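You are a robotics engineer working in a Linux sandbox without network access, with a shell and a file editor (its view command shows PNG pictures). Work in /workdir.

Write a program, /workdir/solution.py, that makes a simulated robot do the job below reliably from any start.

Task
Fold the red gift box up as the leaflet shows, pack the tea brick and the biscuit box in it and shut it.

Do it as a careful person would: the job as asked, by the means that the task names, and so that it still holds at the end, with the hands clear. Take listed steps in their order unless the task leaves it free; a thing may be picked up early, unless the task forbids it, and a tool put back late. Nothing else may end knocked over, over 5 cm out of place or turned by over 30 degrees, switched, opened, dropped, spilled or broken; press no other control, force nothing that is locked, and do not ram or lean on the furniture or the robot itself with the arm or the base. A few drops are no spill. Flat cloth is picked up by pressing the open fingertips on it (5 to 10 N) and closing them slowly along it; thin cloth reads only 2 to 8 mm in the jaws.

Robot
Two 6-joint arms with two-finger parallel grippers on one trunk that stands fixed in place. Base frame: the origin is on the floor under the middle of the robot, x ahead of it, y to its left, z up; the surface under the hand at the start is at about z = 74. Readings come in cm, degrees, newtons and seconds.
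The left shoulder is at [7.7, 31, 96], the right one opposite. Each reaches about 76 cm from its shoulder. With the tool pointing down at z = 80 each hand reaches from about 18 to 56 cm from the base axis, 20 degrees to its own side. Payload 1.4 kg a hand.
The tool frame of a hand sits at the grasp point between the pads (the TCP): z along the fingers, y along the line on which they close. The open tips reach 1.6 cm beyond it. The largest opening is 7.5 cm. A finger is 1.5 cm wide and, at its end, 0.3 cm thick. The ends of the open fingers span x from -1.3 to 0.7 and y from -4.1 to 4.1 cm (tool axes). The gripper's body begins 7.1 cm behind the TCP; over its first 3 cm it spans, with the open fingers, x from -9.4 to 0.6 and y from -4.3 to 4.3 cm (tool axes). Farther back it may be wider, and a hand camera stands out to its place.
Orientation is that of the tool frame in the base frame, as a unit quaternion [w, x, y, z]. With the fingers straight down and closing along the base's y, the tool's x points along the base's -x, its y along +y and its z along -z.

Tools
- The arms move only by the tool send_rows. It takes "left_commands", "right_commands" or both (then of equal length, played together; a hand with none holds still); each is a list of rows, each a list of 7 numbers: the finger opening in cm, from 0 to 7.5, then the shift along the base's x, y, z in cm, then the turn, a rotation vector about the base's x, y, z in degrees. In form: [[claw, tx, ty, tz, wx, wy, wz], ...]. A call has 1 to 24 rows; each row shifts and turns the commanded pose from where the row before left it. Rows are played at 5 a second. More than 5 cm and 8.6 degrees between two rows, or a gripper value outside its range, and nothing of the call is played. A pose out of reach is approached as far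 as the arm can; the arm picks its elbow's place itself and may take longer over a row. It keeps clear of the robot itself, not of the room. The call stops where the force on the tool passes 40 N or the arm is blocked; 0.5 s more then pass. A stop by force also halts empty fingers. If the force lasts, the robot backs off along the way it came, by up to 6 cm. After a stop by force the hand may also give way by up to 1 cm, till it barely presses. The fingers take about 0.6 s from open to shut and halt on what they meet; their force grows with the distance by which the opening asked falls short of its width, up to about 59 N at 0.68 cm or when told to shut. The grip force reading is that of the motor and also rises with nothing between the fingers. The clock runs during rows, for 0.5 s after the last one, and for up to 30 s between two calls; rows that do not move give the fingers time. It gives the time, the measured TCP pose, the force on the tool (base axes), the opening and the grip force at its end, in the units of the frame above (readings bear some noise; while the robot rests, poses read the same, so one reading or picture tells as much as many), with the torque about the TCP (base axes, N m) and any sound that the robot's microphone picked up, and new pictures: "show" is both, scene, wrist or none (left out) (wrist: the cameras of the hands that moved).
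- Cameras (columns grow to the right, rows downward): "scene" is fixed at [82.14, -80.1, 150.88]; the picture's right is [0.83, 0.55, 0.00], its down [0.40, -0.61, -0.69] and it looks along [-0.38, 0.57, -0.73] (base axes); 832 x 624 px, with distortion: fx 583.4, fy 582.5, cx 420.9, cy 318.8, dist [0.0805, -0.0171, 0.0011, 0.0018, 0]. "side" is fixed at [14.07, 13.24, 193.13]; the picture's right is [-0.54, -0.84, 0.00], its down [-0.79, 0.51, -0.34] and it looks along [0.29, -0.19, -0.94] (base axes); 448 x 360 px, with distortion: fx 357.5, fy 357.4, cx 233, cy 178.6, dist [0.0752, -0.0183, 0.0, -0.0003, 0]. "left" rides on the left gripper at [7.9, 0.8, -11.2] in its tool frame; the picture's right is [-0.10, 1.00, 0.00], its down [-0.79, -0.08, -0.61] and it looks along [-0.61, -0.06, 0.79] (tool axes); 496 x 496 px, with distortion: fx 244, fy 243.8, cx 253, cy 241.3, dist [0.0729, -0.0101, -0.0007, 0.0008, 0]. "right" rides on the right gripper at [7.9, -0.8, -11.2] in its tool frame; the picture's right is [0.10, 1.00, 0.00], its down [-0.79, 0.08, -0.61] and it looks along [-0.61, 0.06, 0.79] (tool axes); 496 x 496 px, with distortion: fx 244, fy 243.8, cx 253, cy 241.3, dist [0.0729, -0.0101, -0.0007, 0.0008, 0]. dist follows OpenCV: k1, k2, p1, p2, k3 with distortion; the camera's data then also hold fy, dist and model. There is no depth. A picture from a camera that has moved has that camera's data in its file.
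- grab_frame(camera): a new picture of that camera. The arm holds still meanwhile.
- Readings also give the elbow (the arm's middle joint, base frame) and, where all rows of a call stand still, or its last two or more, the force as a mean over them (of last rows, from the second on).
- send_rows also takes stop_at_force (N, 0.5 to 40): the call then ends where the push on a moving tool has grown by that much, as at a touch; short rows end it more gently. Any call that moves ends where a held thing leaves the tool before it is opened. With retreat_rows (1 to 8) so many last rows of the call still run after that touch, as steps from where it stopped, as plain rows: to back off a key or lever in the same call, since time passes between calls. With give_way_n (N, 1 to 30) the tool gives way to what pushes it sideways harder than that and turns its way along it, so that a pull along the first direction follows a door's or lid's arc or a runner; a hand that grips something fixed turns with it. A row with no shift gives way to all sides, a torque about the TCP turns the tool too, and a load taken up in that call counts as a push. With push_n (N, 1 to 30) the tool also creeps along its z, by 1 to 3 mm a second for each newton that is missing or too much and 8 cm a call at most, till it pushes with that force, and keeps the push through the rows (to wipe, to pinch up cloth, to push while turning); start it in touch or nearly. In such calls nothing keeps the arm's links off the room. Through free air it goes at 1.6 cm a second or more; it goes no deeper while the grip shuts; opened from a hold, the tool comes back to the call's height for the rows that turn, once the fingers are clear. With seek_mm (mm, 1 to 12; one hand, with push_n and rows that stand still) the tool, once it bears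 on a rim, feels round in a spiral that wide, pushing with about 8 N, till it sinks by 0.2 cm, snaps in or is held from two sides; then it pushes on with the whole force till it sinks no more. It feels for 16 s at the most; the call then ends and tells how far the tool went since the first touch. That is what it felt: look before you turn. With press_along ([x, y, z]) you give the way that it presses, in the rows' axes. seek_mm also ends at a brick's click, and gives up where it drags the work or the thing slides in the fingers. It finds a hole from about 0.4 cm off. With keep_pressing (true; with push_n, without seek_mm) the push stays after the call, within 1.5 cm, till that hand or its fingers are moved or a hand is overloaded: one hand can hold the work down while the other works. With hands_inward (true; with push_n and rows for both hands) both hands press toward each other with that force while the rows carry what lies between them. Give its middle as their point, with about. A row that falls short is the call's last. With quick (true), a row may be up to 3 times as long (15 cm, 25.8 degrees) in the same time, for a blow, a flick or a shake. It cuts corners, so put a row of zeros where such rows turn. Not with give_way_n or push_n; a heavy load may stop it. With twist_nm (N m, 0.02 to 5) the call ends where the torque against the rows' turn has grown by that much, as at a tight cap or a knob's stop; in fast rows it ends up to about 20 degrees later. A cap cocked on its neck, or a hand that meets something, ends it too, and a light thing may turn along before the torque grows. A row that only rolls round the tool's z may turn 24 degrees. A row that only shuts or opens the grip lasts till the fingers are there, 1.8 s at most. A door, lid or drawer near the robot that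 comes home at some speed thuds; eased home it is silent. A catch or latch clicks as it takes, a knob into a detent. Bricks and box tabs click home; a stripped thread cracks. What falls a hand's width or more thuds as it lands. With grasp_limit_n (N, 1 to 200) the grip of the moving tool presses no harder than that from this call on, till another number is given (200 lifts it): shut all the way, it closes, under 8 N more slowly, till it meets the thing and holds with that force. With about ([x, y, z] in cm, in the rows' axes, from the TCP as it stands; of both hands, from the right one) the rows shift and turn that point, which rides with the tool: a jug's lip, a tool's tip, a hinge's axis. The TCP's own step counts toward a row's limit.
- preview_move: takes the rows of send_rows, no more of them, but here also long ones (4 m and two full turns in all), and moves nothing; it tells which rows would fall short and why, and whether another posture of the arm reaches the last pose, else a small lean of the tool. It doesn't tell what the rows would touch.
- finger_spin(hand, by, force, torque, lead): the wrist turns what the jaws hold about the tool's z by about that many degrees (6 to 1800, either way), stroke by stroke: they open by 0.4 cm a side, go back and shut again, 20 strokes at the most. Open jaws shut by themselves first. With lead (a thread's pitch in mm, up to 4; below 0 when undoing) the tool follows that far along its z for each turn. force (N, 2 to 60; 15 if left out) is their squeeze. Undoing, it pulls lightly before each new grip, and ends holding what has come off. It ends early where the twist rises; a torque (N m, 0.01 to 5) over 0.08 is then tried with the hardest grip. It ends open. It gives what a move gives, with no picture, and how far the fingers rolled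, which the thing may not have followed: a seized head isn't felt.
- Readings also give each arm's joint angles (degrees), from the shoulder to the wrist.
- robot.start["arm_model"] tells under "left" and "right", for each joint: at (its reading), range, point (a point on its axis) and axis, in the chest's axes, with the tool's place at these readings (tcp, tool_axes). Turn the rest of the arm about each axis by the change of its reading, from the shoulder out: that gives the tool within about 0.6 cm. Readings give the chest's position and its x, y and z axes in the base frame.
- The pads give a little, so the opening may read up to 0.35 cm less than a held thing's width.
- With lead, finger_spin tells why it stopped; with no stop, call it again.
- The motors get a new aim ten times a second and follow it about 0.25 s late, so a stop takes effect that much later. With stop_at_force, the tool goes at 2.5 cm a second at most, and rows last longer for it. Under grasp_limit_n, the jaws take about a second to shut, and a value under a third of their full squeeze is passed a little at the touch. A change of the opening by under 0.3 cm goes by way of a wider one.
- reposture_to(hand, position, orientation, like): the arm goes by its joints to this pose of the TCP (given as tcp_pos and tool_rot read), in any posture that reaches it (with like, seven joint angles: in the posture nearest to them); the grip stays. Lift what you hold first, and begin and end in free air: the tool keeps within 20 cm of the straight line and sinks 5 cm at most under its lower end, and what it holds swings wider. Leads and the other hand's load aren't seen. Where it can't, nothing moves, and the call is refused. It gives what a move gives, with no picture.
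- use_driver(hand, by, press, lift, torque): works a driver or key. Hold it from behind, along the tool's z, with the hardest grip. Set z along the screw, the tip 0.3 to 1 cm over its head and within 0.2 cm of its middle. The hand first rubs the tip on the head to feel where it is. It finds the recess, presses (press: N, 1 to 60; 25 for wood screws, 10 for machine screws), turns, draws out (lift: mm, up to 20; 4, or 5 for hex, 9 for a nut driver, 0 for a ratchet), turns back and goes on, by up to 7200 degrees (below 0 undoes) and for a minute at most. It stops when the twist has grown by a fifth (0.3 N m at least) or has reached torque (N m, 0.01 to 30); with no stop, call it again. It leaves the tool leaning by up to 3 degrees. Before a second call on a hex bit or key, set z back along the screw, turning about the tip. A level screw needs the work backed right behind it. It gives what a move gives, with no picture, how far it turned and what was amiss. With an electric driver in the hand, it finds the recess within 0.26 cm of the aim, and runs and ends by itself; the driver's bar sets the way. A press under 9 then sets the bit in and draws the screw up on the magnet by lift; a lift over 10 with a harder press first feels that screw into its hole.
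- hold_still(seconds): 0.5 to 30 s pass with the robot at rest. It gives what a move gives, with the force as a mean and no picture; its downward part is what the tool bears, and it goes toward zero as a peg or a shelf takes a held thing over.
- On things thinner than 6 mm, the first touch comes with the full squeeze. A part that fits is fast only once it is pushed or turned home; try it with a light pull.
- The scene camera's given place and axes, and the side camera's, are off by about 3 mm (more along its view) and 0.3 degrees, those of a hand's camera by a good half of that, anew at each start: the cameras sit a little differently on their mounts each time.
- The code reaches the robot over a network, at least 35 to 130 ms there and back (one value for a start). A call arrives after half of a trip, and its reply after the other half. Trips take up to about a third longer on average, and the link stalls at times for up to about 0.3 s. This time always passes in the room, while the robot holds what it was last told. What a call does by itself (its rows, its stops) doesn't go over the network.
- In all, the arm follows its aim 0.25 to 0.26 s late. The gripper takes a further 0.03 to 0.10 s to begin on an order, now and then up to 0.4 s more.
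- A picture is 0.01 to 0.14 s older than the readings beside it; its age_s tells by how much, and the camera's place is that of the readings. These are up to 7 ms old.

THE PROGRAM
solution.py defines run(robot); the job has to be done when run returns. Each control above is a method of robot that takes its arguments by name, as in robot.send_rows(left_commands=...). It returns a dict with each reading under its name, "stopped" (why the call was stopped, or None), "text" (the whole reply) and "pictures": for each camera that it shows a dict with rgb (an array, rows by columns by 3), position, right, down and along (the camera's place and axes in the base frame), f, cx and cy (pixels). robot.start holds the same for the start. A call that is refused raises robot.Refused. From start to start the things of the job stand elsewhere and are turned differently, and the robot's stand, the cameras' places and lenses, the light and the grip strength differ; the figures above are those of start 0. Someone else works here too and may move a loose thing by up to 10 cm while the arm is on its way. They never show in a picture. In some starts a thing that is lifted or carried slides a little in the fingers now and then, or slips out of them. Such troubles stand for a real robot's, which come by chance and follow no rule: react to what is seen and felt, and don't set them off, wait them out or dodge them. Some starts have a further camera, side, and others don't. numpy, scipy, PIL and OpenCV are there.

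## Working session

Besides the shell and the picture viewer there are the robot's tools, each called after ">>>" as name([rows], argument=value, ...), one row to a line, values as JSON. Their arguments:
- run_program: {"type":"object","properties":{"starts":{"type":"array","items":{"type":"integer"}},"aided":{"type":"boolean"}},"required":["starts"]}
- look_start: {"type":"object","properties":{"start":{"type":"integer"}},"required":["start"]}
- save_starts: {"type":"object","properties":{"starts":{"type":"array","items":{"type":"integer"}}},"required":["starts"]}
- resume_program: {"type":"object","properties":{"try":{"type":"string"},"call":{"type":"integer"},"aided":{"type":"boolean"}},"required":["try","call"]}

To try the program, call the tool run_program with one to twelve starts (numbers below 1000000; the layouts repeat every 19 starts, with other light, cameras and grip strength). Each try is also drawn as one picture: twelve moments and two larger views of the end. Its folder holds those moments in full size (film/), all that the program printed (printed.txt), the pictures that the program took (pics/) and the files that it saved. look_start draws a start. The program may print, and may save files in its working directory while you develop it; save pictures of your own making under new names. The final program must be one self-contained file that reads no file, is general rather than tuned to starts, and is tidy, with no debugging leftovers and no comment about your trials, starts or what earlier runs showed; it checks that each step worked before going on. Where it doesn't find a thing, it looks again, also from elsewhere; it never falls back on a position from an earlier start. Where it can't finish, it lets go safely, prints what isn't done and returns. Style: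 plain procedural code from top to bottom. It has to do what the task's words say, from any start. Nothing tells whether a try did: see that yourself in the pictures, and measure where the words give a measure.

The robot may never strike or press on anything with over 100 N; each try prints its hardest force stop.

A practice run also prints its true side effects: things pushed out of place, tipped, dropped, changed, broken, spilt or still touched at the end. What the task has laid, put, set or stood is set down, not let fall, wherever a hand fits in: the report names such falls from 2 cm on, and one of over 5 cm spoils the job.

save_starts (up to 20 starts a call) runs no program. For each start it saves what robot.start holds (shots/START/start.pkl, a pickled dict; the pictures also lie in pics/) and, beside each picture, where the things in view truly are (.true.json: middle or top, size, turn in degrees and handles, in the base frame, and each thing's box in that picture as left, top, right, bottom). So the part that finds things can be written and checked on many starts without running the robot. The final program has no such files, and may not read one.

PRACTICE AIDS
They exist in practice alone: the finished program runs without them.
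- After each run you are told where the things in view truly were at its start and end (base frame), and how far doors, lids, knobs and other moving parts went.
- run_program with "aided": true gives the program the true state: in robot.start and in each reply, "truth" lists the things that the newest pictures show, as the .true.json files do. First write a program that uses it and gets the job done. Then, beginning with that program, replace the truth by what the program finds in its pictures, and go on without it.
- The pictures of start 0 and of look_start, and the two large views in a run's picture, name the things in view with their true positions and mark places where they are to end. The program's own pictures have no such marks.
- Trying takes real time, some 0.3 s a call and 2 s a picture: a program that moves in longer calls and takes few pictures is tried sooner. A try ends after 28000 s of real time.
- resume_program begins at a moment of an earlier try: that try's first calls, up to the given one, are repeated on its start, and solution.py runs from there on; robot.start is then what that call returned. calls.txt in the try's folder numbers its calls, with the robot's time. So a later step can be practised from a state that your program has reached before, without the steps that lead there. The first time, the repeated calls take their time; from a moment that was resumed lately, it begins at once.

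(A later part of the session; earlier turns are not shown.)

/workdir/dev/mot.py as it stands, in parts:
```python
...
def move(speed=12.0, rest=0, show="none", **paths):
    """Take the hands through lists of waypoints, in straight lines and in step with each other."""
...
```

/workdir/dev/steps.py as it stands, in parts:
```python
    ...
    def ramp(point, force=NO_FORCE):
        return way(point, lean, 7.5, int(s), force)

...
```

```bash
cd /workdir; cat dev/steps.py dev/dbg.py dev/e.py
```

```text
# ---------------------------------------------------------------- steps
PAD = (0.6, 0, 0)  # the corner of a fingertip that a forward lean sets on the table


def both(make):
    return {hand: make(hand) for hand in HANDS}


def other(hand):
    return HANDS[hand == "left"]


def set_place(value):
    S["x"][PLACE_AT:PLACE_AT + 3] = value


def guess(spread, **folds):
    for name, value in folds.items():
        expect(ANGLE_AT[name.replace("_", " ")], value, spread)


def home(hand):
    return np.array([30, 32 * SIDE[hand], 94.0]), tool_axes(-30 * SIDE[hand], 10), 0.0, NO_FORCE


def raised(hand, by, gap=None):
    pos, tool, old_gap, _ = aimed(hand)
    return pos + [0, 0, by], tool, old_gap if gap is None else gap, NO_FORCE


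def look(reply=None):
    share = fit_views(views_of(reply or S["reply"]))
    seen(share)
    return share


def edge_way(hand, x, crease, r, angle, force=(0, 0), out=0.0, z0=0.0, drag=NO_FORCE):
    """One fingertip at the end of a flap that stands at this angle; the force is inward and upward."""
    s = SIDE[hand]
    point = (x, s * (crease + r * np.cos(angle * RAD) + out), z0 + r * np.sin(angle * RAD))
    tool = rot_x(s * 0.4 * min(angle, 20)) @ tool_axes(7 * s, 5, -9 * s)
    return way(point, tool, 3.4, int(s), np.array([0, -s * force[0], force[1]]) + drag, PAD)


def edge_tip(hand):
    return tip_now(hand, int(SIDE[hand]), PAD)


def land_at_ends(x, reach):
    """Set a fingertip of each hand on the table at opposite ends of the blank."""
    swing(**both(lambda h: edge_way(h, x, reach, 0, 0, out=1.2, z0=5)))
    move(6, **both(lambda h: [edge_way(h, x, reach, 0, 0, out=1.2, z0=1.5), edge_way(h, x, reach, 0, 0, (0, -3), 1.2)]))


def leave_ends(x, reach):
    move(8, **both(lambda h: edge_way(h, x, reach, 0, 0, out=2.5, z0=max(edge_tip(h)[2], 0.3))))
    move(12, 1, "both", **both(lambda h: raised(h, 8)))
    loosen_place(0.7, 2.5)


def carry(goal, x, reach):
    land_at_ends(x, reach)
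    move(4, **both(lambda h: edge_way(h, x, reach, 0, 0, (6, -3))))
    paths, start = both(lambda h: []), place().copy()
    for f in np.linspace(0, 1, 6)[1:]:
        before = both(lambda h: to_base((x, SIDE[h] * reach, 0)))
        set_place(start + f * (goal - start))
        for h in HANDS:
            step = to_box(before[h]) - (x, SIDE[h] * reach, 0)
            paths[h].append(edge_way(h, x, reach, 0, 0, (6, -3), drag=-3.0 * step / max(np.linalg.norm(step), 0.2)))
    move(5, 1, **paths)
    leave_ends(x, reach)


def pry(x, crease, r, squeeze, lift, angle):
    """Squeeze the blank end to end and bend both flaps up by the friction on their ends."""
    def edge(hand, a, force):
        return edge_way(hand, x, crease, r, a, force, 0.0, z0[hand])

    def load(a):
        return squeeze, min(lift, a * lift / 15) / np.cos(a * RAD) - squeeze * np.tan(a * RAD)

    land_at_ends(x, crease + r)
    move(3, 1, **both(lambda h: [edge_way(h, x, crease, r, 0, (inward, -5)) for inward in (4, squeeze)]))
    z0 = both(lambda h: edge_tip(h)[2])
    asked, got = both(lambda h: 0.0), both(lambda h: 0.0)
    for _ in range(9):
        for h in HANDS:
            asked[h] += np.clip(0.9 * (angle + 3 - got[h]), 0, 8)
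        move(3, 1, **both(lambda h: edge(h, asked[h], load(got[h]))))
        got = both(lambda h: np.degrees(np.arcsin(np.clip((edge_tip(h)[2] - z0[h]) / r, 0, 1))))
        print("  pry", np.round([*got.values()], 1), np.round([edge_tip(h)[1] for h in HANDS], 1), *[np.round((rot_z(-place()[2]) @ S["reply"][h + "_ft_force"])) for h in HANDS], fine())
        slipped = edge_tip("left")[1] - edge_tip("right")[1] < sum(crease + r * np.cos(got[h] * RAD) for h in HANDS) - 3
        if slipped or min(got.values()) > angle - 2:
            break
    move(3, **both(lambda h: [edge(h, got[h] - 15, load(got[h] - 15)), edge(h, got[h] - 15, (0, 0))]))
    leave_ends(x, crease + r)


def park_dev(hand, name, spot, start=11):
    import json, glob
    t = [t for f in glob.glob("/workdir/shots/%d/pics/*.true.json" % start) for t in json.load(open(f))["things"] if t["name"] == name][0]
    yaw = (t["yaw"] + 90) % 180 - 90
    def grip(xy, z, yaw, gap):
        tool = tool_axes(yaw, 25)
        return np.array([*xy, TABLE_Z + z]) - tool @ TIP, tool, gap, NO_FORCE
    swing(**{hand: grip(t["centre"][:2], 9, yaw, 7.5)})
    move(8, 1, **{hand: grip(t["centre"][:2], 0.8, yaw, 7.5)})
    move(8, 3, **{hand: grip(t["centre"][:2], 0.8, yaw, 0.0)})
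    move(10, **{hand: [grip(t["centre"][:2], 2.2, yaw, 0.0), grip(spot, 2.2, 0, 0.0), grip(spot, 0.7, 0, 0.0)]})
    move(8, 2, **{hand: grip(spot, 0.7, 0, 7.5)})
    move(12, **{hand: raised(hand, 9)})
    swing(**{hand: home(hand)})


def press(hand, point, lean, force):
    """Hold the box down with shut fingertips."""
    swing(**{hand: way((*point, 8), lean)})
    move(8, **{hand: [way((*point, 1.5), lean), way((*point, 0.6), lean), way((*point, 0.6), lean, force=(0, 0, -force))]})


def let_go(hand, by=9):
    move(10, **{hand: [raised(hand, 0), raised(hand, by)]})


def about_back(angle, radius, y):
    """A point in the plane of the back wall at this angle, and the plane's normal."""
    c, n = np.cos(angle * RAD), np.sin(angle * RAD)
    return np.array([5.9 + radius * c, y, radius * n]), np.array([-n, 0, c])


def blend(a, b, share):
    return turned(turn_between(a, b) * share) @ a


def raise_back_by_ear(hand):
    s, lean = SIDE[hand], (15 * SIDE[hand], 0, -55 * SIDE[hand])

    def ramp(point, force=NO_FORCE):
        return way(point, lean, 7.5, int(s), force)

    press(other(hand), (3.5, 3 * s), (90 * s, 20, -40 * s), 20)
    swing(**{hand: ramp((11, 18 * s, 6))})
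    move(6, **{hand: ramp((9.8, 16.5 * s, 1.5))})
    path = ((9.8, 16, 0.7), (9.8, 15, 0.65), (10, 13.8, 0.7), (10.5, 12.6, 0.9), (11, 11.6, 1.0), (11.4, 10.8, 1.05), (11.5, 10.1, 1.1),
            (11.5, 9.4, 1.2), (11.5, 8.7, 1.4), (11.3, 8.3, 2.0), (10.9, 8.2, 2.6), (10.5, 8.2, 3.1), (10.5, 8.2, 3.1))
    follow(**{hand: [ramp(np.array(point) * [1, s, 1]) for point in path]})
    move(5, **{hand: [ramp((11.3, 9 * s, 0.8)), ramp((11, 17.5 * s, 0.8))]})
    move(12, 0, "both", **{hand: raised(hand, 6)})


def raise_back_by_wing(hand, start, end):
    s = SIDE[hand]
    low, high = tool_axes(30 * s, 0, -55 * s), tool_axes(-95 * s, 50, 0)

    def behind(angle, y=11.3, force=0.0, off=0.0):
        point, normal = about_back(angle, 13.0, y * s)
        return way(point - normal * off, blend(low, high, np.clip((angle - 10) / 80, 0, 1)), 7.5, int(s), normal * force)

    swing(**{hand: behind(start, 18.5, off=-3)})
    move(6, **{hand: [behind(start, 16.5, off=1.5), behind(start, 11.3, off=1.5)]})
    stops = [*np.arange(start + 15, end - 14, 15), end - 8, end - 3, end, end]
    follow(8, **{hand: [behind(a, force=2.8, off=1.5 * max(0, 1 - a / 90)) for a in stops]})
    move(8, **{hand: [behind(end - 15, force=1), behind(84), behind(84, 18)]})

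import pickle, time
np.set_printoptions(suppress=True, precision=2, linewidth=200)
LOG = []
SHORT = {"front wall": "F", "back wall": "B", "lid": "lid", "tuck flap": "tuck", "left front ear": "LFe", "left back ear": "LBe",
         "right front ear": "RFe", "right back ear": "RBe", "left outer wall": "Lo", "left wall top": "Lt", "left inner wall": "Li",
         "right outer wall": "Ro", "right wall top": "Rt", "right inner wall": "Ri", "left lid wing": "Lw", "right lid wing": "Rw"}
def truth(reply=None):
    return {t["name"].replace("red gift box ", ""): t for t in (reply or S["reply"]).get("truth", [])}
def tstr(reply=None):
    T = truth(reply); b = T.get("red gift box"); out = ""
    if b: out = "box %s %.0f t%s" % (b["centre"], b["yaw"] + 90, b.get("tilt"))
    return out + " " + " ".join("%s=%.0f" % (SHORT[k], T[k]["now"]) for k in SHORT if k in T and abs(T[k]["now"]) > 1)
def note(reply, tracks):
    LOG.append(dict(t=reply["time_s"], want={h: S["want"][h].copy() for h in HANDS}, drag={h: S["drag"][h].copy() for h in HANDS},
                    aim=dict(S["aim"]), push=dict(S["push"]), gap=dict(S["gap"]), x=S["x"].copy(), cov=S["cov"].copy(), r=reply))
    for k in reply:
        if any(w in k for w in ("leant", "sound", "heard", "click")): print("   !", k, reply[k])
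def say(tag, *hands):
    r = S["reply"]
    print("#%d %s" % (len(LOG), tag), " ".join("%s %s d%s F%s" % (h[0].upper(), tip_now(h), tip_now(h) - tip_aimed(h), np.round(r.get(h + "_mean force", r[h + "_ft_force"]), 0)) for h in hands), tstr())
def dump():
    pickle.dump(LOG, open("log.pkl", "wb"))
def resume(run, call):
    L = pickle.load(open("/workdir/runs/%s/log.pkl" % run, "rb"))
    e = [l for l in L if abs(l["t"] - S["reply"]["time_s"]) < 0.3][-1] if call is None else L[call - 1]
    for k in ("want", "drag", "aim", "push", "gap", "x", "cov"): S[k] = e[k]
    LOG.extend(L[:L.index(e) + 1] if call is None else L[:call])
def run(robot):
    begin(robot)
    try:
        main()
    except Trouble as e:
        print("TROUBLE", e)
    finally:
        dump()
def calibrate_dev():
    b = truth()["red gift box"]
    S["x"][PLACE_AT:PLACE_AT + 3] = [*b["centre"][:2], b["yaw"] + 90]
    fit_views([v for v in views_of(S["reply"]) if v["name"] not in HANDS])
    c = np.array([place()[0], place()[1], TABLE_Z])
    for h in HANDS:
        s = SIDE[h]
        for d, o in (((-4, 10, 20), (-40, 5, 0)), ((-8, 4, 12), (0, 10, -15)), ((0, 5, 10), (-100, 10, 15)), ((-4, 10, 20), (-50, 20, 10))):
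            swing(rest=1, show="wrist", **{h: (c + np.array(d) * [1, s, 1], tool_axes(o[0] * s, o[1], o[2] * s), 0.0)})
            print(h, "%.2f" % fit_views(views_of(S["reply"])), place(), end="; ")
        swing(**{h: (np.array([30, 30 * s, 96.0]), tool_axes(-30 * s, 10), 0.0)})
    print("\n", S["x"][:18], "\n", S["x"][18:36])
def sync_place(off):
    b = truth()["red gift box"]
    S["x"][PLACE_AT:PLACE_AT + 2] = np.array(b["centre"][:2]) + off
def place_offset():
    return place()[:2] - np.array(truth()["red gift box"]["centre"][:2])
def fine():
    return ' '.join('%s=%.1f' % (SHORT[k], t['now']) for k, t in truth().items() if k in SHORT and abs(t['now']) > .15)
def rep(tag, h, finger=0):
    r = S["reply"]; b = truth().get("red gift box")
    print("#%d" % len(LOG), tag, tip_now(h, finger), "d", tip_now(h, finger) - tip_aimed(h, finger), "F", np.round(rot_z(-place()[2]) @ r[h + "_ft_force"], 0), fine(), b and (b["centre"], b["yaw"] + 90))
def seen(share):
    if LOG: LOG[-1].update(x=S["x"].copy(), cov=S["cov"].copy())
    T = truth(); a = angles(); b = T.get("red gift box")
    full = {"front": "front wall", "back": "back wall", "lid": "lid", "tuck": "tuck flap"}
    for h in HANDS:
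        full.update({h + " " + k: h + " " + v for k, v in (("front ear", "front ear"), ("back ear", "back ear"), ("outer", "outer wall"), ("top", "wall top"), ("inner", "inner wall"), ("wing", "lid wing"))})
    out = ["%s %.0f/%s" % (SHORT[full[n]], a[n], "%.0f" % T[full[n]]["now"] if full[n] in T else "?") for n in a
           if abs(a[n]) > 2.5 or (full[n] in T and abs(T[full[n]]["now"]) > 2.5)]
    print("#%d look %.2f" % (len(LOG), share), np.round(place(), 1), b and (b["centre"][:2], b["yaw"] + 90, b.get("tilt")), " ".join(out))
def first(run, call):
    if "DRY" in globals():
        L = pickle.load(open("/workdir/runs/%s/log.pkl" % run, "rb")); S["reply"] = L[call - 1]["r"]
    resume(run, call)
    assert all(np.linalg.norm(read_pose(LOG[-1]["r"], h)[0] - read_pose(S["reply"], h)[0]) < 0.5 for h in HANDS), (LOG[-1]["t"], S["reply"]["time_s"])
QUIET = [False]
def trace(h):
    if not QUIET[0]: print("   %s" % h[0], np.round(tip_aimed(h), 1), np.round(tip_now(h) - tip_aimed(h), 1), np.round(rot_z(-place()[2]) @ S["push"][h]), " ".join("%s=%.0f" % (SHORT[k], t["now"]) for k, t in truth().items() if k in SHORT and (not WATCH or SHORT[k] in WATCH) and abs(t["now"]) > 1))
WATCH = []
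def main():
    first('027_start11',47)
    guess(5,left_back_ear=15,right_back_ear=15); look()
    WATCH[:]=['B','RBe','lid','Rw']
    raise_back_by_ear('right')
    guess(6,back=13,right_back_ear=18); loosen_place(.3,1); look()
    if angles()['back']<8 and 'DRY' not in globals(): return
    let_go('left',2); move(8,left=[way((-.5,-2,1.5),(-90,20,42)),way((-.5,-2,.6),(-90,20,42),force=(0,0,-16))])
    raise_back_by_wing('right',angles()['back'],112)
    let_go('left',3); move(12,1,'both',left=way((-8,12,14),(-60,15,10)))
    guess(6,back=86); guess(2,lid=1); loosen_place(.5,2); look()
```

```bash
cd /workdir; cat dev/v.py dev/est.py dev/shape.py dev/dry.py build.sh dev/L.py dev/common.py dev/q.py
```

```text
# ---------------------------------------------------------------- the blank
# Box frame: origin under the middle of the floor, x toward the lid, y to the left.
CARD = 0.3


def mirrored(half):
    return half + [(x, -y) for x, y in reversed(half)]


def blank_panels():
    """name: (parent, point on the crease, its axis, outline when flat)"""
    notch = [(-12.38, -1.12), (-11.59, -0.79), (-11.26, 0.0), (-11.59, 0.79), (-12.38, 1.12)]
    panels = {
        "floor": (None, None, None, mirrored([(-5.9, 9.83), (5.9, 9.83)])),
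        "front": ("floor", (-5.9, 0), (0, 1), mirrored([(-12.38, 9.5), (-5.9, 9.5)]) + notch),
        "back": ("floor", (5.9, 0), (0, -1), mirrored([(5.9, 9.5), (12.41, 9.5)])),
        "lid": ("back", (12.41, 0), (0, -1), mirrored([(12.41, 8.7), (23.85, 8.7)])),
        "tuck": ("lid", (23.85, 0), (0, -1),
                 mirrored([(23.85, 8.25), (27.8, 8.25), (28.8, 7.98), (29.53, 7.25), (29.8, 6.25)])),
    }
    ear = [(6.25, 9.5), (6.25, 14.55), (6.65, 14.97), (10.7, 14.97), (12.1, 12.15), (12.1, 9.5)]
    wing = [(12.55, 8.7), (13.0, 9.97), (13.8, 11.27), (15.5, 12.92), (17.75, 14.3), (21.3, 14.3), (23.3, 8.7)]
    for hand, s in SIDE.items():
        for name, parent, y, outline in (
                ("front ear", "front", 9.5, [(-x, y) for x, y in ear]),
                ("back ear", "back", 9.5, ear),
                ("outer", "floor", 9.83, [(-6.04, 9.83), (-6.04, 16.35), (6.04, 16.35), (6.04, 9.83)]),
                ("top", hand + " outer", 16.32, [(-5.6, 16.32), (-5.6, 17.01), (5.6, 17.01), (5.6, 16.32)]),
                ("inner", hand + " top", 17.01, [(-5.6, 17.01), (-5.35, 23.35), (5.35, 23.35), (5.6, 17.01)]),
                ("wing", "lid", 8.7, wing)):
            panels[hand + " " + name] = (parent, (0, s * y), (s, 0), [(x, s * y) for x, y in outline])
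    return panels


PANELS = blank_panels()
NAMES = list(PANELS)


def panel_frames(place, angles):
    """For each panel the turn and shift that take its flat points to the base frame."""
    frames = {"floor": (rot_z(place[2]), np.array([place[0], place[1], TABLE_Z + CARD / 2]))}
    for name, (parent, pivot, axis, _) in PANELS.items():
        if parent:
            a = angles.get(name, 0.0)
            turn = rot_x(a * axis[0]) if axis[0] else rot_y(a * axis[1])
            p = np.array([pivot[0], pivot[1], 0.0])
            r, t = frames[parent]
            frames[name] = (r @ turn, t + r @ (p - turn @ p))
    return frames


def outline_samples(step=0.5):
    """Points along every panel's rim on both faces: panel, point, direction, outward direction."""
    rows = []
    for i, name in enumerate(NAMES):
        poly = np.array(PANELS[name][3], float)
        ahead = np.roll(poly, -1, 0)
        sense = np.sign(np.sum(poly[:, 0] * ahead[:, 1] - poly[:, 1] * ahead[:, 0]))
        for a, b in zip(poly, ahead):
            length = np.linalg.norm(b - a)
            d = (b - a) / length
            n = max(1, int(round(length / step)))
            for k in range(n):
                for z in (-CARD / 2, CARD / 2):
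                    rows.append([i, *(a + d * length * (k + 0.5) / n), z, *d, 0, sense * d[1], -sense * d[0], 0])
    rows = np.array(rows)
    return rows[:, 0].astype(int), rows[:, 1:4], rows[:, 4:7], rows[:, 7:10]


RIM_PANEL, RIM_POINT, RIM_ALONG, RIM_OUT = outline_samples()


def carried(frames, panel, points, shift=True):
    r = np.array([frames[n][0] for n in NAMES])[panel]
    out = np.einsum("nij,nj->ni", r, points)
    return out + np.array([frames[n][1] for n in NAMES])[panel] if shift else out


# ---------------------------------------------------------------- pictures
def make_view(pic):
    """A picture without lens distortion, with its colour measures and its camera."""
    k = np.array([[pic["f"], 0, pic["cx"]], [0, pic.get("fy", pic["f"]), pic["cy"]], [0, 0, 1.0]])
    rgb = cv2.undistort(np.ascontiguousarray(pic["rgb"]), k, np.array(pic.get("dist", np.zeros(5)), float))
    c = cv2.GaussianBlur(rgb.astype(np.float32), (0, 0), 0.7) + 2.0
    r, g, b = c[..., 0], c[..., 1], c[..., 2]
    red, warm, light = (r - g) / (r + g), (g - b) / (g + b), c.max(2)
    card = (red > 0.35) & (light > 45)
    seen = card.sum() > 300
    return {"k": k, "rgb": rgb, "red": red, "warm": warm, "light": light,
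            "level": np.median(red[card]) - 0.16 if seen else 0.29,
            "warm level": np.median(warm[card]) + 0.035 if seen else 0.135, "dark level": 45.0,
            "pos": np.array(pic["position"], float),
            "axes": Rot.from_matrix(np.array([pic["right"], pic["down"], pic["along"]], float).T).as_matrix()}


def to_pixels(k, pos, axes, points):
    c = (points - pos) @ axes
    z = np.maximum(c[..., 2], 1e-3)
    return np.stack([k[0, 0] * c[..., 0] / z + k[0, 2], k[1, 1] * c[..., 1] / z + k[1, 2]], -1), c[..., 2]


def sample(image, uv):
    uv = uv.astype(np.float32)
    if uv.ndim == 2:
        return sample(image, uv[:, None])[:, 0]
    return cv2.remap(image, uv[..., 0], uv[..., 1], cv2.INTER_LINEAR, borderMode=cv2.BORDER_CONSTANT)


def clip_near(points, pos, axes, near=1.5):
    depth = (points - pos) @ axes[:, 2] - near
    if depth.min() > 0:
        return points
    out = []
    for i in range(len(points)):
        if (depth[i - 1] > 0) != (depth[i] > 0):
            out.append(points[i - 1] + (points[i] - points[i - 1]) * depth[i - 1] / (depth[i - 1] - depth[i]))
        if depth[i] > 0:
            out.append(points[i])
    return np.array(out)


def box_mask(view, pos, axes, frames):
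    mask = np.zeros(view["red"].shape, np.uint8)
    for name in NAMES:
        r, t = frames[name]
        flat = np.array(PANELS[name][3], float) @ r[:, :2].T + t
        for z in (-CARD / 2, 0.0, CARD / 2):
            poly = clip_near(flat + z * r[:, 2], pos, axes)
            if len(poly) > 2:
                uv = to_pixels(view["k"], pos, axes, poly)[0]
                cv2.fillPoly(mask, [np.round(uv * 8).astype(np.int32)], 255, cv2.LINE_8, 3)
    return mask


def silhouette(view, pos, axes, frames):
    """The rim points that lie on the box's outline in a view, their pixels and outward normals."""
    world = carried(frames, RIM_PANEL, RIM_POINT)
    uv, depth = to_pixels(view["k"], pos, axes, world)
    d = to_pixels(view["k"], pos, axes, world + 0.1 * carried(frames, RIM_PANEL, RIM_ALONG, False))[0] - uv
    normal = np.stack([d[:, 1], -d[:, 0]], 1) / (np.linalg.norm(d, axis=1, keepdims=True) + 1e-9)
    inward = to_pixels(view["k"], pos, axes, world - 0.5 * carried(frames, RIM_PANEL, RIM_OUT, False))[0] - uv
    normal *= np.where(np.sum(normal * inward, 1) > 0, -1.0, 1.0)[:, None]
    twin = np.arange(len(uv)) ^ 1
    h, w = view["red"].shape
    keep = (depth > 3) & (np.sum((uv - uv[twin]) * normal, 1) > 0)
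    keep &= (uv[:, 0] > 4) & (uv[:, 0] < w - 5) & (uv[:, 1] > 4) & (uv[:, 1] < h - 5)
    index = np.nonzero(keep)[0]
    if len(index):
        mask = box_mask(view, pos, axes, frames)
        free = (sample(mask, uv[index] + 2.2 * normal[index]) < 64) & (sample(mask, uv[index] + 5 * normal[index]) < 64)
        index = index[free]
    return index, uv[index], normal[index]


def find_edges(view, uv, normal, reach):
    """How far along each normal red card gives way to table; nan where it does not."""
    t = np.arange(-reach - 3, reach + 4, dtype=np.float32)
    line = uv[:, None] + normal[:, None] * t[None, :, None]
    red, warm, light = (sample(view[key], line) for key in ("red", "warm", "light"))
    inside, outside = red[:, :-7], red[:, 7:]
    level = view["level"]
    ok = (red[:, 3:-4] >= level) & (red[:, 4:-3] < level) & (inside > level + 0.03) & (outside < level - 0.03)
    ok &= (warm[:, 7:] > view["warm level"]) & (light[:, 7:] > view["dark level"])
    a, b = red[:, 3:-4], red[:, 4:-3]
    where = t[3:-4] + (a - level) / np.maximum(a - b, 1e-6)
    cost = np.where(ok, np.abs(where), np.inf)
    best = np.argmin(cost, 1)
    rows = np.arange(len(uv))
    return np.where(np.isfinite(cost[rows, best]), where[rows, best], np.nan)

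# ---------------------------------------------------------------- what is known, and how well
# One state vector holds the errors of both arms (joint offsets, mount of the arm, mount of its
# camera), those of the fixed cameras, the box's place and the angle of every crease.
ARM_AT = {"left": 0, "right": 18}
CAMERA_AT = {"scene": 36, "side": 42}
PLACE_AT = 48
ANGLE_AT = {name: 50 + i for i, name in enumerate(NAMES) if i}
STATE_SIZE = 50 + len(NAMES)
RAD = np.pi / 180
S = {}


def descends(name, root):
    return name == root or (PANELS[name][0] is not None and descends(PANELS[name][0], root))


RIDES_ON = np.array([[descends(name, root) for root in NAMES[1:]] for name in NAMES], float)


def begin(robot):
    arm = [0.7, 0.7, 0.7, 2.8, 2.8, 2.8, 1.2, 0.9, 0.5, 0.3, 0.4, 0.3, 0.17, 0.12, 0.17, 0.2, 0.25, 0.15]
    fixed = [0.4, 0.4, 0.4, 0.3, 0.3, 0.3]
    S.clear()
    S.update(robot=robot, reply=robot.start, x=np.zeros(STATE_SIZE),
             cov=np.diag(np.array(arm * 2 + fixed * 2 + [2.0, 2.0, 3.0] + [0.05] * (len(NAMES) - 1)) ** 2),
             aim={h: read_pose(robot.start, h) for h in HANDS},
             want={h: read_joints(robot.start, h) for h in HANDS},
             drag={h: np.zeros(6) for h in HANDS},
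             push={h: np.zeros(3) for h in HANDS},
             gap={h: 7.5 for h in HANDS})


def place():
    return S["x"][PLACE_AT:PLACE_AT + 3]


def angles(x=None):
    x = S["x"] if x is None else x
    return {name: x[i] for name, i in ANGLE_AT.items()}


def expect(index, value, spread):
    """Forget what was known of one figure of the state and put a guess in its place."""
    S["x"][index] = value
    S["cov"][index, :] = S["cov"][:, index] = 0.0
    S["cov"][index, index] = spread ** 2


def loosen_place(cm, degrees):
    for i, spread in enumerate((cm, cm, degrees)):
        S["cov"][PLACE_AT + i, PLACE_AT + i] += spread ** 2


def turned(rotvec):
    return Rot.from_rotvec(np.asarray(rotvec) * RAD).as_matrix()


def joint_slack(hand, q, x):
    """True joint angles less the read ones: offsets, and sag and play under the arm's weight."""
    points, axes, _, tool = arm_chain(hand, q)
    masses = ((1, (points[1] + points[2]) / 2, 1.3), (2, (points[2] + points[3]) / 2, 1.0),
              (3, (points[3] + points[4]) / 2, 0.45), (5, points[4] + tool @ [0.6, 0, 4.8], 1.1))
    load = np.zeros(6)
    for last, centre, kg in masses:
        arm = centre - points[:last + 1]
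        load[:last + 1] += (arm[:, 0] * axes[:last + 1, 1] - arm[:, 1] * axes[:last + 1, 0]) * kg * 0.0981
    slack = np.array([0, 0.05, 0, 0.3, 0.3, 0.3]) * load + np.array([0, 0, 0, 0.13, 0.13, 0.13]) * np.tanh(load / 0.1)
    slack[0] = -0.15 * S["drag"][hand][0]
    return x[ARM_AT[hand]:ARM_AT[hand] + 6] + slack


def arm_mount(hand, x):
    i = ARM_AT[hand]
    r = turned(x[i + 9:i + 12] + [0, -0.7, 0])
    foot = np.array([6.0, 30.0 * SIDE[hand], 96.0])
    return r, foot - r @ foot + x[i + 6:i + 9]


def true_chain(hand, q, x):
    points, axes, pos, tool = arm_chain(hand, q + joint_slack(hand, q, x))
    r, t = arm_mount(hand, x)
    return points @ r.T + t, axes @ r.T, r @ pos + t, r @ tool


def joints_for(hand, pos, tool):
    """The joint readings at which the tool truly has this pose."""
    r, t = arm_mount(hand, S["x"])
    q = inverse(hand, r.T @ (pos - t), r.T @ tool)
    return q - joint_slack(hand, q, S["x"])


def hand_pose(hand):
    """Where the tool truly is now."""
    return true_chain(hand, inverse(hand, *read_pose(S["reply"], hand)), S["x"])[2:]


def screws(points, axes):
    """Twists (per degree) of turns about axes through points, one to a column."""
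    return np.vstack([np.cross(points, axes).T, np.asarray(axes).T]) * RAD


def shifts(axes):
    return np.vstack([np.asarray(axes).T, np.zeros((3, len(axes)))])


def view_pose(view, x, wobble):
    """A camera's true place and axes, and how they move with the state and with its own wobble."""
    name = view["name"]
    moves = np.zeros((6, STATE_SIZE))
    if name in HANDS:
        i = ARM_AT[name]
        points, axes, tcp, tool = true_chain(name, view["q"], x)
        pos = tcp + tool @ (view["mount pos"] + x[i + 12:i + 15])
        frame = tool @ turned(x[i + 15:i + 18]) @ view["mount axes"]
        moves[:, i:i + 18] = np.hstack([screws(points, axes), shifts(np.eye(3)), screws([points[0]] * 3, np.eye(3)),
                                        shifts(tool.T), screws([pos] * 3, tool.T)])
    else:
        i = CAMERA_AT[name]
        pos, frame = view["pos"] + x[i:i + 3], turned(x[i + 3:i + 6]) @ view["axes"]
        moves[:, i:i + 6] = np.hstack([shifts(np.eye(3)), screws([pos] * 3, np.eye(3))])
    own = np.hstack([shifts(np.eye(3)), screws([pos] * 3, np.eye(3))])
    return pos + wobble[:3], turned(wobble[3:]) @ frame, moves, own


def views_of(reply):
    views = []
    for name, pic in reply["pictures"].items():
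        view = make_view(pic)
        view["name"] = name
        view["wobble"] = np.array([0.06] * 3 + [0.13] * 3) if name in HANDS else np.full(6, 0.01)
        if name in HANDS:
            pos, tool = read_pose(reply, name)
            view.update({"q": inverse(name, pos, tool), "mount pos": tool.T @ (view["pos"] - pos),
                         "mount axes": tool.T @ view["axes"]})
        views.append(view)
    return views


def edge_terms(view, x, wobble, cov, least, most):
    """Offsets between the box's outline and the picture's edges, and their derivatives."""
    pos, axes, moves, own = view_pose(view, x, wobble)
    frames = panel_frames(x[PLACE_AT:PLACE_AT + 3], angles(x))
    index, uv, normal = silhouette(view, pos, axes, frames)
    if len(index) < 4:
        return None
    panel = RIM_PANEL[index]
    world = carried(frames, panel, RIM_POINT[index])
    c = (world - pos) @ axes
    g = np.stack([normal[:, 0], normal[:, 1], -np.sum(normal * c[:, :2], 1) / c[:, 2]], 1)
    g = (g * view["k"][0, 0] / c[:, 2:]) @ axes.T
    wrench = np.hstack([g, np.cross(world, g)])
    jac = -wrench @ moves
    jac[:, PLACE_AT:PLACE_AT + 3] = wrench @ np.hstack([shifts(np.eye(3)[:2]), screws([frames["floor"][1]], [[0, 0, 1]])])
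    pivots = [frames[n][0] @ [*PANELS[n][1], 0] + frames[n][1] for n in NAMES[1:]]
    creases = [frames[n][0] @ [*PANELS[n][2], 0] for n in NAMES[1:]]
    jac[:, PLACE_AT + 3:] = (wrench @ screws(pivots, creases)) * RIDES_ON[panel]
    doubt = np.sqrt(np.sum((jac @ cov) * jac, 1))
    reach = np.clip(3 * doubt + 2, least, most)
    offset = find_edges(view, uv, normal, int(np.ceil(reach.max())))
    ok = np.abs(np.nan_to_num(offset, nan=1e3)) <= reach
    return offset[ok], jac[ok], -wrench[ok] @ own, reach[ok], panel[ok], len(index)


def fit_views(views, steps=(60, 45, 30, 20, 12, 8, 5, 3, 3)):
    """Bring the state into line with the outline of the box in these views. Returns the share of it found."""
    n = STATE_SIZE
    size = n + 6 * len(views)
    prior = np.zeros((size, size))
    prior[:n, :n] = np.linalg.inv(S["cov"])
    prior[n:, n:] = np.diag(np.concatenate([v["wobble"] for v in views]) ** -2.0)
    start = np.r_[S["x"], np.zeros(size - n)]
    x = start.copy()
    for most in steps:
        info, pull, found, sought = prior.copy(), prior @ (start - x), 0, 0
        for k, view in enumerate(views):
            own = slice(n + 6 * k, n + 6 * k + 6)
            terms = edge_terms(view, x[:n], x[own], S["cov"], 3, most)
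            if terms:
                offset, jac, jac_own, reach, panel, count = terms
                full = np.zeros((len(offset), size))
                full[:, :n], full[:, own] = jac, jac_own
                scale = np.maximum(reach / 4, 0.7)
                weight = 0.15 / (scale ** 2 + offset ** 2)
                info += full.T @ (full * weight[:, None])
                pull += full.T @ (weight * offset)
                found, sought = found + np.sum(np.abs(offset) < 1.5), sought + count
        x += np.linalg.solve(info, pull)
    S["x"], S["cov"] = x[:n], np.linalg.inv(info)[:n, :n]
    for k, view in enumerate(views):
        view["true pos"], view["true axes"] = view_pose(view, S["x"], x[n + 6 * k:n + 6 * k + 6])[:2]
    return found / max(sought, 1)

# ---------------------------------------------------------------- the arms' bulk, as balls
def balls(a, b, r0, r1=None, step=1.5):
    n = max(1, int(np.ceil(np.linalg.norm(np.subtract(b, a)) / step)))
    return [[*(np.array(a) + np.subtract(b, a) * i / n), r0 + ((r0 if r1 is None else r1) - r0) * i / n] for i in range(n + 1)]


GRIPPER = np.array(balls((-4.4, -4.6, -7.6), (-4.4, 4.6, -7.6), 1.8) + balls((-7.6, -3.2, -7.6), (-7.6, 3.2, -7.6), 1.8)
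                   + balls((-1.2, -3.2, -7.6), (-1.2, 3.2, -7.6), 1.8) + balls((-4.4, 0, -10.5), (-4.4, 0, -19), 3.1)
                   + balls((-2, 0, -12), (7.9, 0, -12), 0.8) + [[8.6, 0, -12.0, 1.9], [-8.3, 0, -10.5, 1.8]])
FINGER = np.array(balls((-0.4, 0.1, 1.55), (0.4, 0.1, 1.55), 0.2, step=0.4) + balls((0.3, 0.15, 1.2), (0, 1.2, -4.6), 0.25, 1.3, 0.7)
                  + balls((-0.7, 0.15, 1.2), (-7.8, 1.2, -4.9), 0.25, 1.3, 0.7) + balls((-2, 1.1, -4.2), (-5.5, 1.1, -4.5), 1.2))
WRIST_BALLS = np.array(balls((0, 0, 0), (0, 0, -4), 3.2) + balls((0, 0, -WRIST), (6.5, 0, -WRIST), 3.6) + balls((0, -1.5, 0), (0, 1.5, 0), 3.5))
FOREARM = np.array(balls((3, -1.3, 5.5), (FORE_X, -1.5, FORE_Z), 2.8, step=2) + balls((3, 1.3, 5.5), (FORE_X, 1.5, FORE_Z), 2.8, step=2)
                   + balls((0, -2, 0), (0, 2, 0), 3.8) + balls((0, 0, 0), (3, 0, 5), 3.8))
UPPER_ARM = np.array(balls((0, 0, 2), (0, 0, UPPER), 3.0, step=2.5))


def hand_balls(pos, tool, gap):
    local = np.vstack([GRIPPER] + [(FINGER + [0, gap / 2, 0, 0]) * [1, s, 1, 1] for s in (1, -1)])
    return np.c_[local[:, :3] @ tool.T + pos, local[:, 3]]


def arm_balls(hand, q, gap=0.0):
    points, axes, pos, tool = arm_chain(hand, q)
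    r1 = rot_z(-SIDE[hand] * q[0])
    parts = ((UPPER_ARM, r1 @ rot_y(q[1]), points[1]), (FOREARM, r1 @ rot_y(q[1] + q[2] - 90), points[2]),
             (WRIST_BALLS, r1 @ rot_y(q[1] + q[2] + q[3] - 180), points[3]))
    return np.vstack([np.c_[b[:, :3] @ r.T + t, b[:, 3]] for b, r, t in parts] + [hand_balls(pos, tool, gap)])


def room_between(a, b):
    return np.min(np.linalg.norm(a[:, None, :3] - b[None, :, :3], axis=2) - a[:, None, 3] - b[None, :, 3])
# kinematic dry run of solution.py: python3 dev/dry.py [start]
import sys,pickle,numpy as np,os,json,glob,io,contextlib
sys.path.insert(0,'/workdir/dev'); import common
os.makedirs('/tmp/dry',exist_ok=True); os.chdir('/tmp/dry')
G={'__name__':'sol'}; exec(compile(open('/workdir/solution.py').read(),'solution.py','exec'),G)
st=int(sys.argv[1]) if len(sys.argv)>1 else 18
S=G['S']; HANDS=G['HANDS']
names=['upper']*len(G['UPPER_ARM'])+['fore']*len(G['FOREARM'])+['wrist']*len(G['WRIST_BALLS'])+['grip']*len(G['GRIPPER'])+['finger']*200
class Mock:
    class Refused(Exception): pass
    def __init__(s):
        s.start=common.load(st); s.start['truth']=list(common.truth(st).values()); s.n=0; s.cmd=None
    def send_rows(s,show='none',**k):
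        rows={h:np.array(k.get(h+'_commands',[])) for h in HANDS}; n=max(len(v) for v in rows.values())
        if s.cmd is None: s.cmd=AIM0
        for i in range(n):
            B=[]
            for h in HANDS:
                p,t=s.cmd[h]
                if len(rows[h]): s.cmd[h]=p,t=p+rows[h][i,1:4],G['turned'](rows[h][i,4:])@t
                q=G['inverse'](h,p,t); B.append(G['arm_balls'](h,q,rows[h][i,0] if len(rows[h]) else S['gap'][h]))
                if G['joint_room'](q)<-1.5: W['CMDLIM',SRC[0]]=(-9,h,np.round(q))
            d=np.linalg.norm(B[0][:,None,:3]-B[1][None,:,:3],axis=2)-B[0][:,None,3]-B[1][None,:,3]
            u,v=np.unravel_index(d.argmin(),d.shape)
            if d.min()<2.0: W['CMD',SRC[0]]=min(W.get(('CMD',SRC[0]),(99,)),(round(d.min(),1),names[u],names[v],i))
        s.n+=1; r=dict(S['reply']); r['pictures']={}; r['stopped']=None
        for h in HANDS:
            q=S['want'][h]; p,t=G['forward'](h,q); x,y,z,w=G['Rot'].from_matrix(t).as_quat()
            r[h+'_tcp_pos']=p; r[h+'_tool_rot']=[w,x,y,z]; r[h+'_joint angles']=np.insert(q,2,0); r[h+'_finger_gap']=S['gap'][h]
        r['time_s']+=0.6+0.2*len(k.get('left_commands',k.get('right_commands')))
        return r
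play0=G['play']; W={}; SRC=['']; AIM0={}
def play(tracks,*a,**k):
    n=len(next(iter(tracks.values()))); worst=(99,); low=(99,); beam=(99,)
    for i in range(n):
        B=[]
        for h in HANDS:
            q,g=tracks[h][i][:2] if h in tracks else (S['want'][h],S['gap'][h])
            b=G['arm_balls'](h,q+G['joint_slack'](h,q,S['x']),g); R,t=G['arm_mount'](h,S['x']); b[:,:3]=b[:,:3]@R.T+t; B.append(b)
            z=b[:,2]-b[:,3]-74; j=z.argmin(); nf=names.index('finger')
            j=z[:nf].argmin(); low=min(low,(round(z[j],1),h,names[j],i))
            w=names.index('wrist'); d=np.hypot(np.maximum(b[w:,0]-16,0),np.maximum(b[w:,2]-84,0))-b[w:,3]; beam=min(beam,(round(d.min(),1),h,names[w+d.argmin()],i))
        d=np.linalg.norm(B[0][:,None,:3]-B[1][None,:,:3],axis=2)-B[0][:,None,3]-B[1][None,:,3]
        u,v=np.unravel_index(d.argmin(),d.shape); worst=min(worst,(round(d.min(),1),names[u],names[v],i))
    line=sys._getframe(2).f_lineno; src=open('/workdir/solution.py').read().split('\n')[line-1].strip()[:70]
    SRC[0]=src
    if not AIM0: AIM0.update(S['aim'])
    for tag,v,lim in (('ARMS',worst,2.5),('TABLE',low,1.0),('BEAM',beam,3.0)):
        if v[0]<lim: W[tag,src]=min(W.get((tag,src),(99,)),(*v,'of',n))
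    return play0(tracks,*a,**k)
G['play']=play
G['fit_views']=lambda views,**k:1.0
G['DRY']=True
m=Mock(); buf=io.StringIO()
with contextlib.redirect_stdout(buf): G['run'](m)
for l in buf.getvalue().split('\n'):
    if 'TROUBLE' in l or '-v' in sys.argv: print(l)
print('dry calls',m.n,'time',round(S['reply']['time_s']))
for (tag,src),v in sorted(W.items(),key=lambda kv:kv[1][0])[:8]: print(tag,*v,'|',src)
#!/bin/bash
cd /workdir; cat dev/k.py dev/v.py dev/est.py dev/mot.py dev/shape.py dev/steps.py dev/dbg.py "$@" > solution.py; python3 -m py_compile solution.py
import sys; sys.path.insert(0,'/workdir/dev')
for f in ('k','v','est','mot','shape','steps','dbg'): exec(open(f'/workdir/dev/{f}.py').read())
from common import load,montage,loadpic
def getlog(run): return pickle.load(open(f'/workdir/runs/{run}/log.pkl','rb'))
def setstate(e):
    for k in ("want", "drag", "aim", "push", "gap", "x", "cov"): S[k] = e[k]
    S['reply']=e['r']
import pickle, json, numpy as np, cv2
def load(s):
    return pickle.load(open(f'/workdir/shots/{s}/start.pkl','rb'))
def truth(s):
    out={}
    import glob
    for f in glob.glob(f'/workdir/shots/{s}/pics/*.true.json'):
        for t in json.load(open(f))['things']:
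            out[t['name']]=t
    return out
def project(cam,P):
    P=np.asarray(P,float)
    d=P-np.asarray(cam['position'])
    x=d@np.asarray(cam['right']); y=d@np.asarray(cam['down']); z=d@np.asarray(cam['along'])
    z=np.maximum(z,1e-3)
    x=x/z;y=y/z
    k1,k2,p1,p2,k3=cam.get('dist',[0]*5)
    r2=np.minimum(x*x+y*y,4)
    g=1+k1*r2+k2*r2*r2+k3*r2**3
    xd=x*g+2*p1*x*y+p2*(r2+2*x*x)
    yd=y*g+p1*(r2+2*y*y)+2*p2*x*y
    return np.stack([cam['f']*xd+cam['cx'],cam.get('fy',cam['f'])*yd+cam['cy']],-1)
def topdown(cam,z=74.2,x0=5,x1=90,y0=-65,y1=65,s=5):
    xs=np.arange(x1,x0,-1/s); ys=np.arange(y1,y0,-1/s)
    X,Y=np.meshgrid(xs,ys,indexing='ij')
    uv=project(cam,np.stack([X,Y,np.full_like(X,z)],-1)).astype(np.float32)
    return cv2.remap(cam['rgb'],uv[...,0],uv[...,1],cv2.INTER_CUBIC)
def loadpic(path):
    cam=json.load(open(path+'.json'))
    cam={k:(np.array(v) if isinstance(v,list) else v) for k,v in cam.items()}
    cam['rgb']=cv2.imread(path+'.png')[...,::-1].copy()
    return cam
def montage(ims,cols,path,scale=1.0,gain=1.0):
    h=max(i.shape[0] for i in ims); w=max(i.shape[1] for i in ims)
    ims=[cv2.copyMakeBorder(i,0,h-i.shape[0],0,w-i.shape[1],0) for i in ims]
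    while len(ims)%cols: ims.append(ims[0]*0)
    M=np.vstack([np.hstack(ims[i:i+cols]) for i in range(0,len(ims),cols)])
    if scale!=1: M=cv2.resize(M,None,fx=scale,fy=scale,interpolation=cv2.INTER_AREA if scale<1 else cv2.INTER_CUBIC)
    cv2.imwrite(path,np.clip(M[...,::-1]*float(gain),0,255).astype(np.uint8))
exec(open('/workdir/dev/L.py').read())
L=getlog(sys.argv[1]); e=L[int(sys.argv[2])-1 if len(sys.argv)>2 else -1]; setstate(e)
for h in HANDS: print(h,[np.round(tip_now(h,f),1) for f in (-1,1)],np.round(rot_z(-place()[2])@e['r'][h+'_ft_force']),e['r'][h+'_finger_gap'])
print(tstr())
```

View /workdir/start0/pics/000_scene.png

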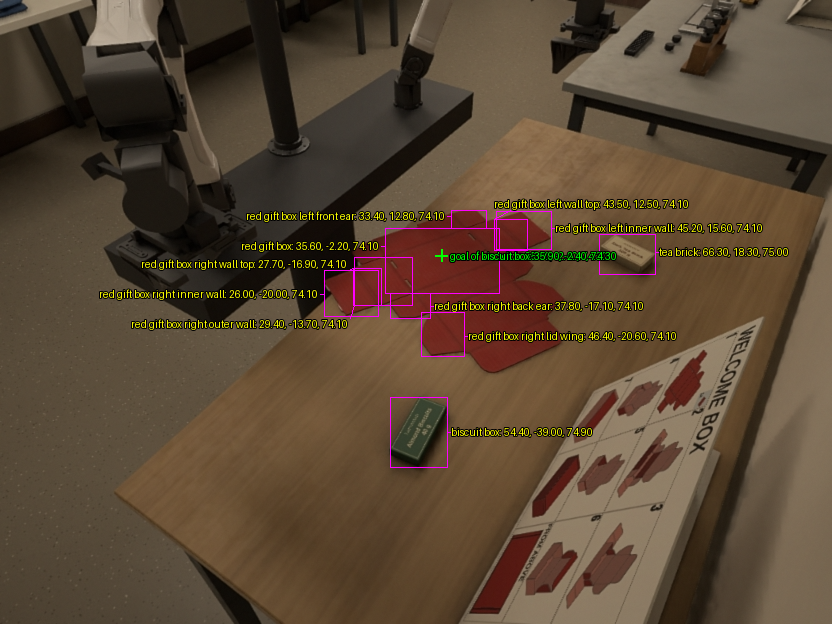

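```bash
cd /workdir; cat runs/030_start11/printed.txt | tail -30; ls runs/030_start11 runs/030_start11/film
```

```text
#47 look 0.66 [36.   9.6  1.5] ([36.1, 9.5], 2.0, 0) LBe 15/15 RBe 15/16
   r [ 10.3 -13.9   3.8] [-0.  -0.1 -0.2] [0. 0. 0.] RBe=16
   r [ 10.3 -12.9   3.7] [ 0.  -0.1 -0.1] [-0.  0.  0.] RBe=16
   r [ 10.5 -11.7   3.8] [ 0.  -0.   0.1] [-0.  0.  0.] RBe=16
   r [ 11.  -10.5   4. ] [-0.2 -0.1 -0.2] [-0.  0.  0.] RBe=22
   r [11.5 -9.5  4.1] [-0.1 -0.1 -0.2] [0. 1. 0.] RBe=29
   r [11.9 -8.7  4.1] [-0.1 -0.1 -0.2] [0. 1. 0.] RBe=33
   r [12.  -8.   4.2] [ 0.1 -0.4 -0.5] [1. 1. 0.] RBe=35
   r [12.  -7.3  4.3] [ 0.1 -0.6 -0.6] [0. 2. 1.] RBe=37
   r [12.  -6.6  4.5] [ 0.3 -0.8 -0.7] [0. 3. 1.] RBe=39 B=4
   r [11.8 -6.2  5.1] [ 0.6 -1.  -1.1] [0. 4. 2.] RBe=40 B=5
   r [11.4 -6.1  5.7] [ 0.7 -0.9 -1. ] [-1.  5.  3.] RBe=42 B=13
   r [11.  -6.1  6.2] [ 0.8 -0.7 -0.7] [-3.  6.  5.] RBe=44 B=21
   r [11.  -6.1  6.2] [ 0.7 -0.5 -0.5] [-4.  6.  6.] RBe=44 B=23
#66 look 0.70 [36.1  9.6  3.7] ([36.2, 9.7], 4.0, 0) B 5/6 LBe 15/14 RBe 21/21
runs/030_start11:
calls.txt
film
film.png
log.pkl
pics
printed.txt
solution.py

runs/030_start11/film:
00_91s.png
01_92s.png
02_92s.png
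03_100s.png
04_106s.png
05_106s.png
06_112s.png
07_112s.png
08_118s.png
09_119s.png
10_119s.png
11_119s.png
```

```bash
cd /workdir; python3 - <<'E'
s=open('dev/steps.py').read()
s=s.replace("(11.3, 8.3, 2.0), (10.9, 8.2, 2.6), (10.5, 8.2, 3.1), (10.5, 8.2, 3.1))","(11.3, 8.1, 2.0), (10.9, 7.8, 2.6), (10.5, 7.7, 3.2), (10.1, 7.7, 3.7), (9.8, 7.7, 4.1))")
s=s.replace("move(5, **{hand: [ramp((11.3, 9 * s, 0.8)), ramp((11, 17.5 * s, 0.8))]})","move(5, **{hand: [ramp((10.8, 8.2 * s, 2.5)), ramp((11.3, 9 * s, 1.0)), ramp((11, 17.5 * s, 0.8))]})")
open('dev/steps.py','w').write(s)
E
./build.sh dev/e.py; python3 dev/dry.py 11
```

```text
dry calls 36 time 145
```

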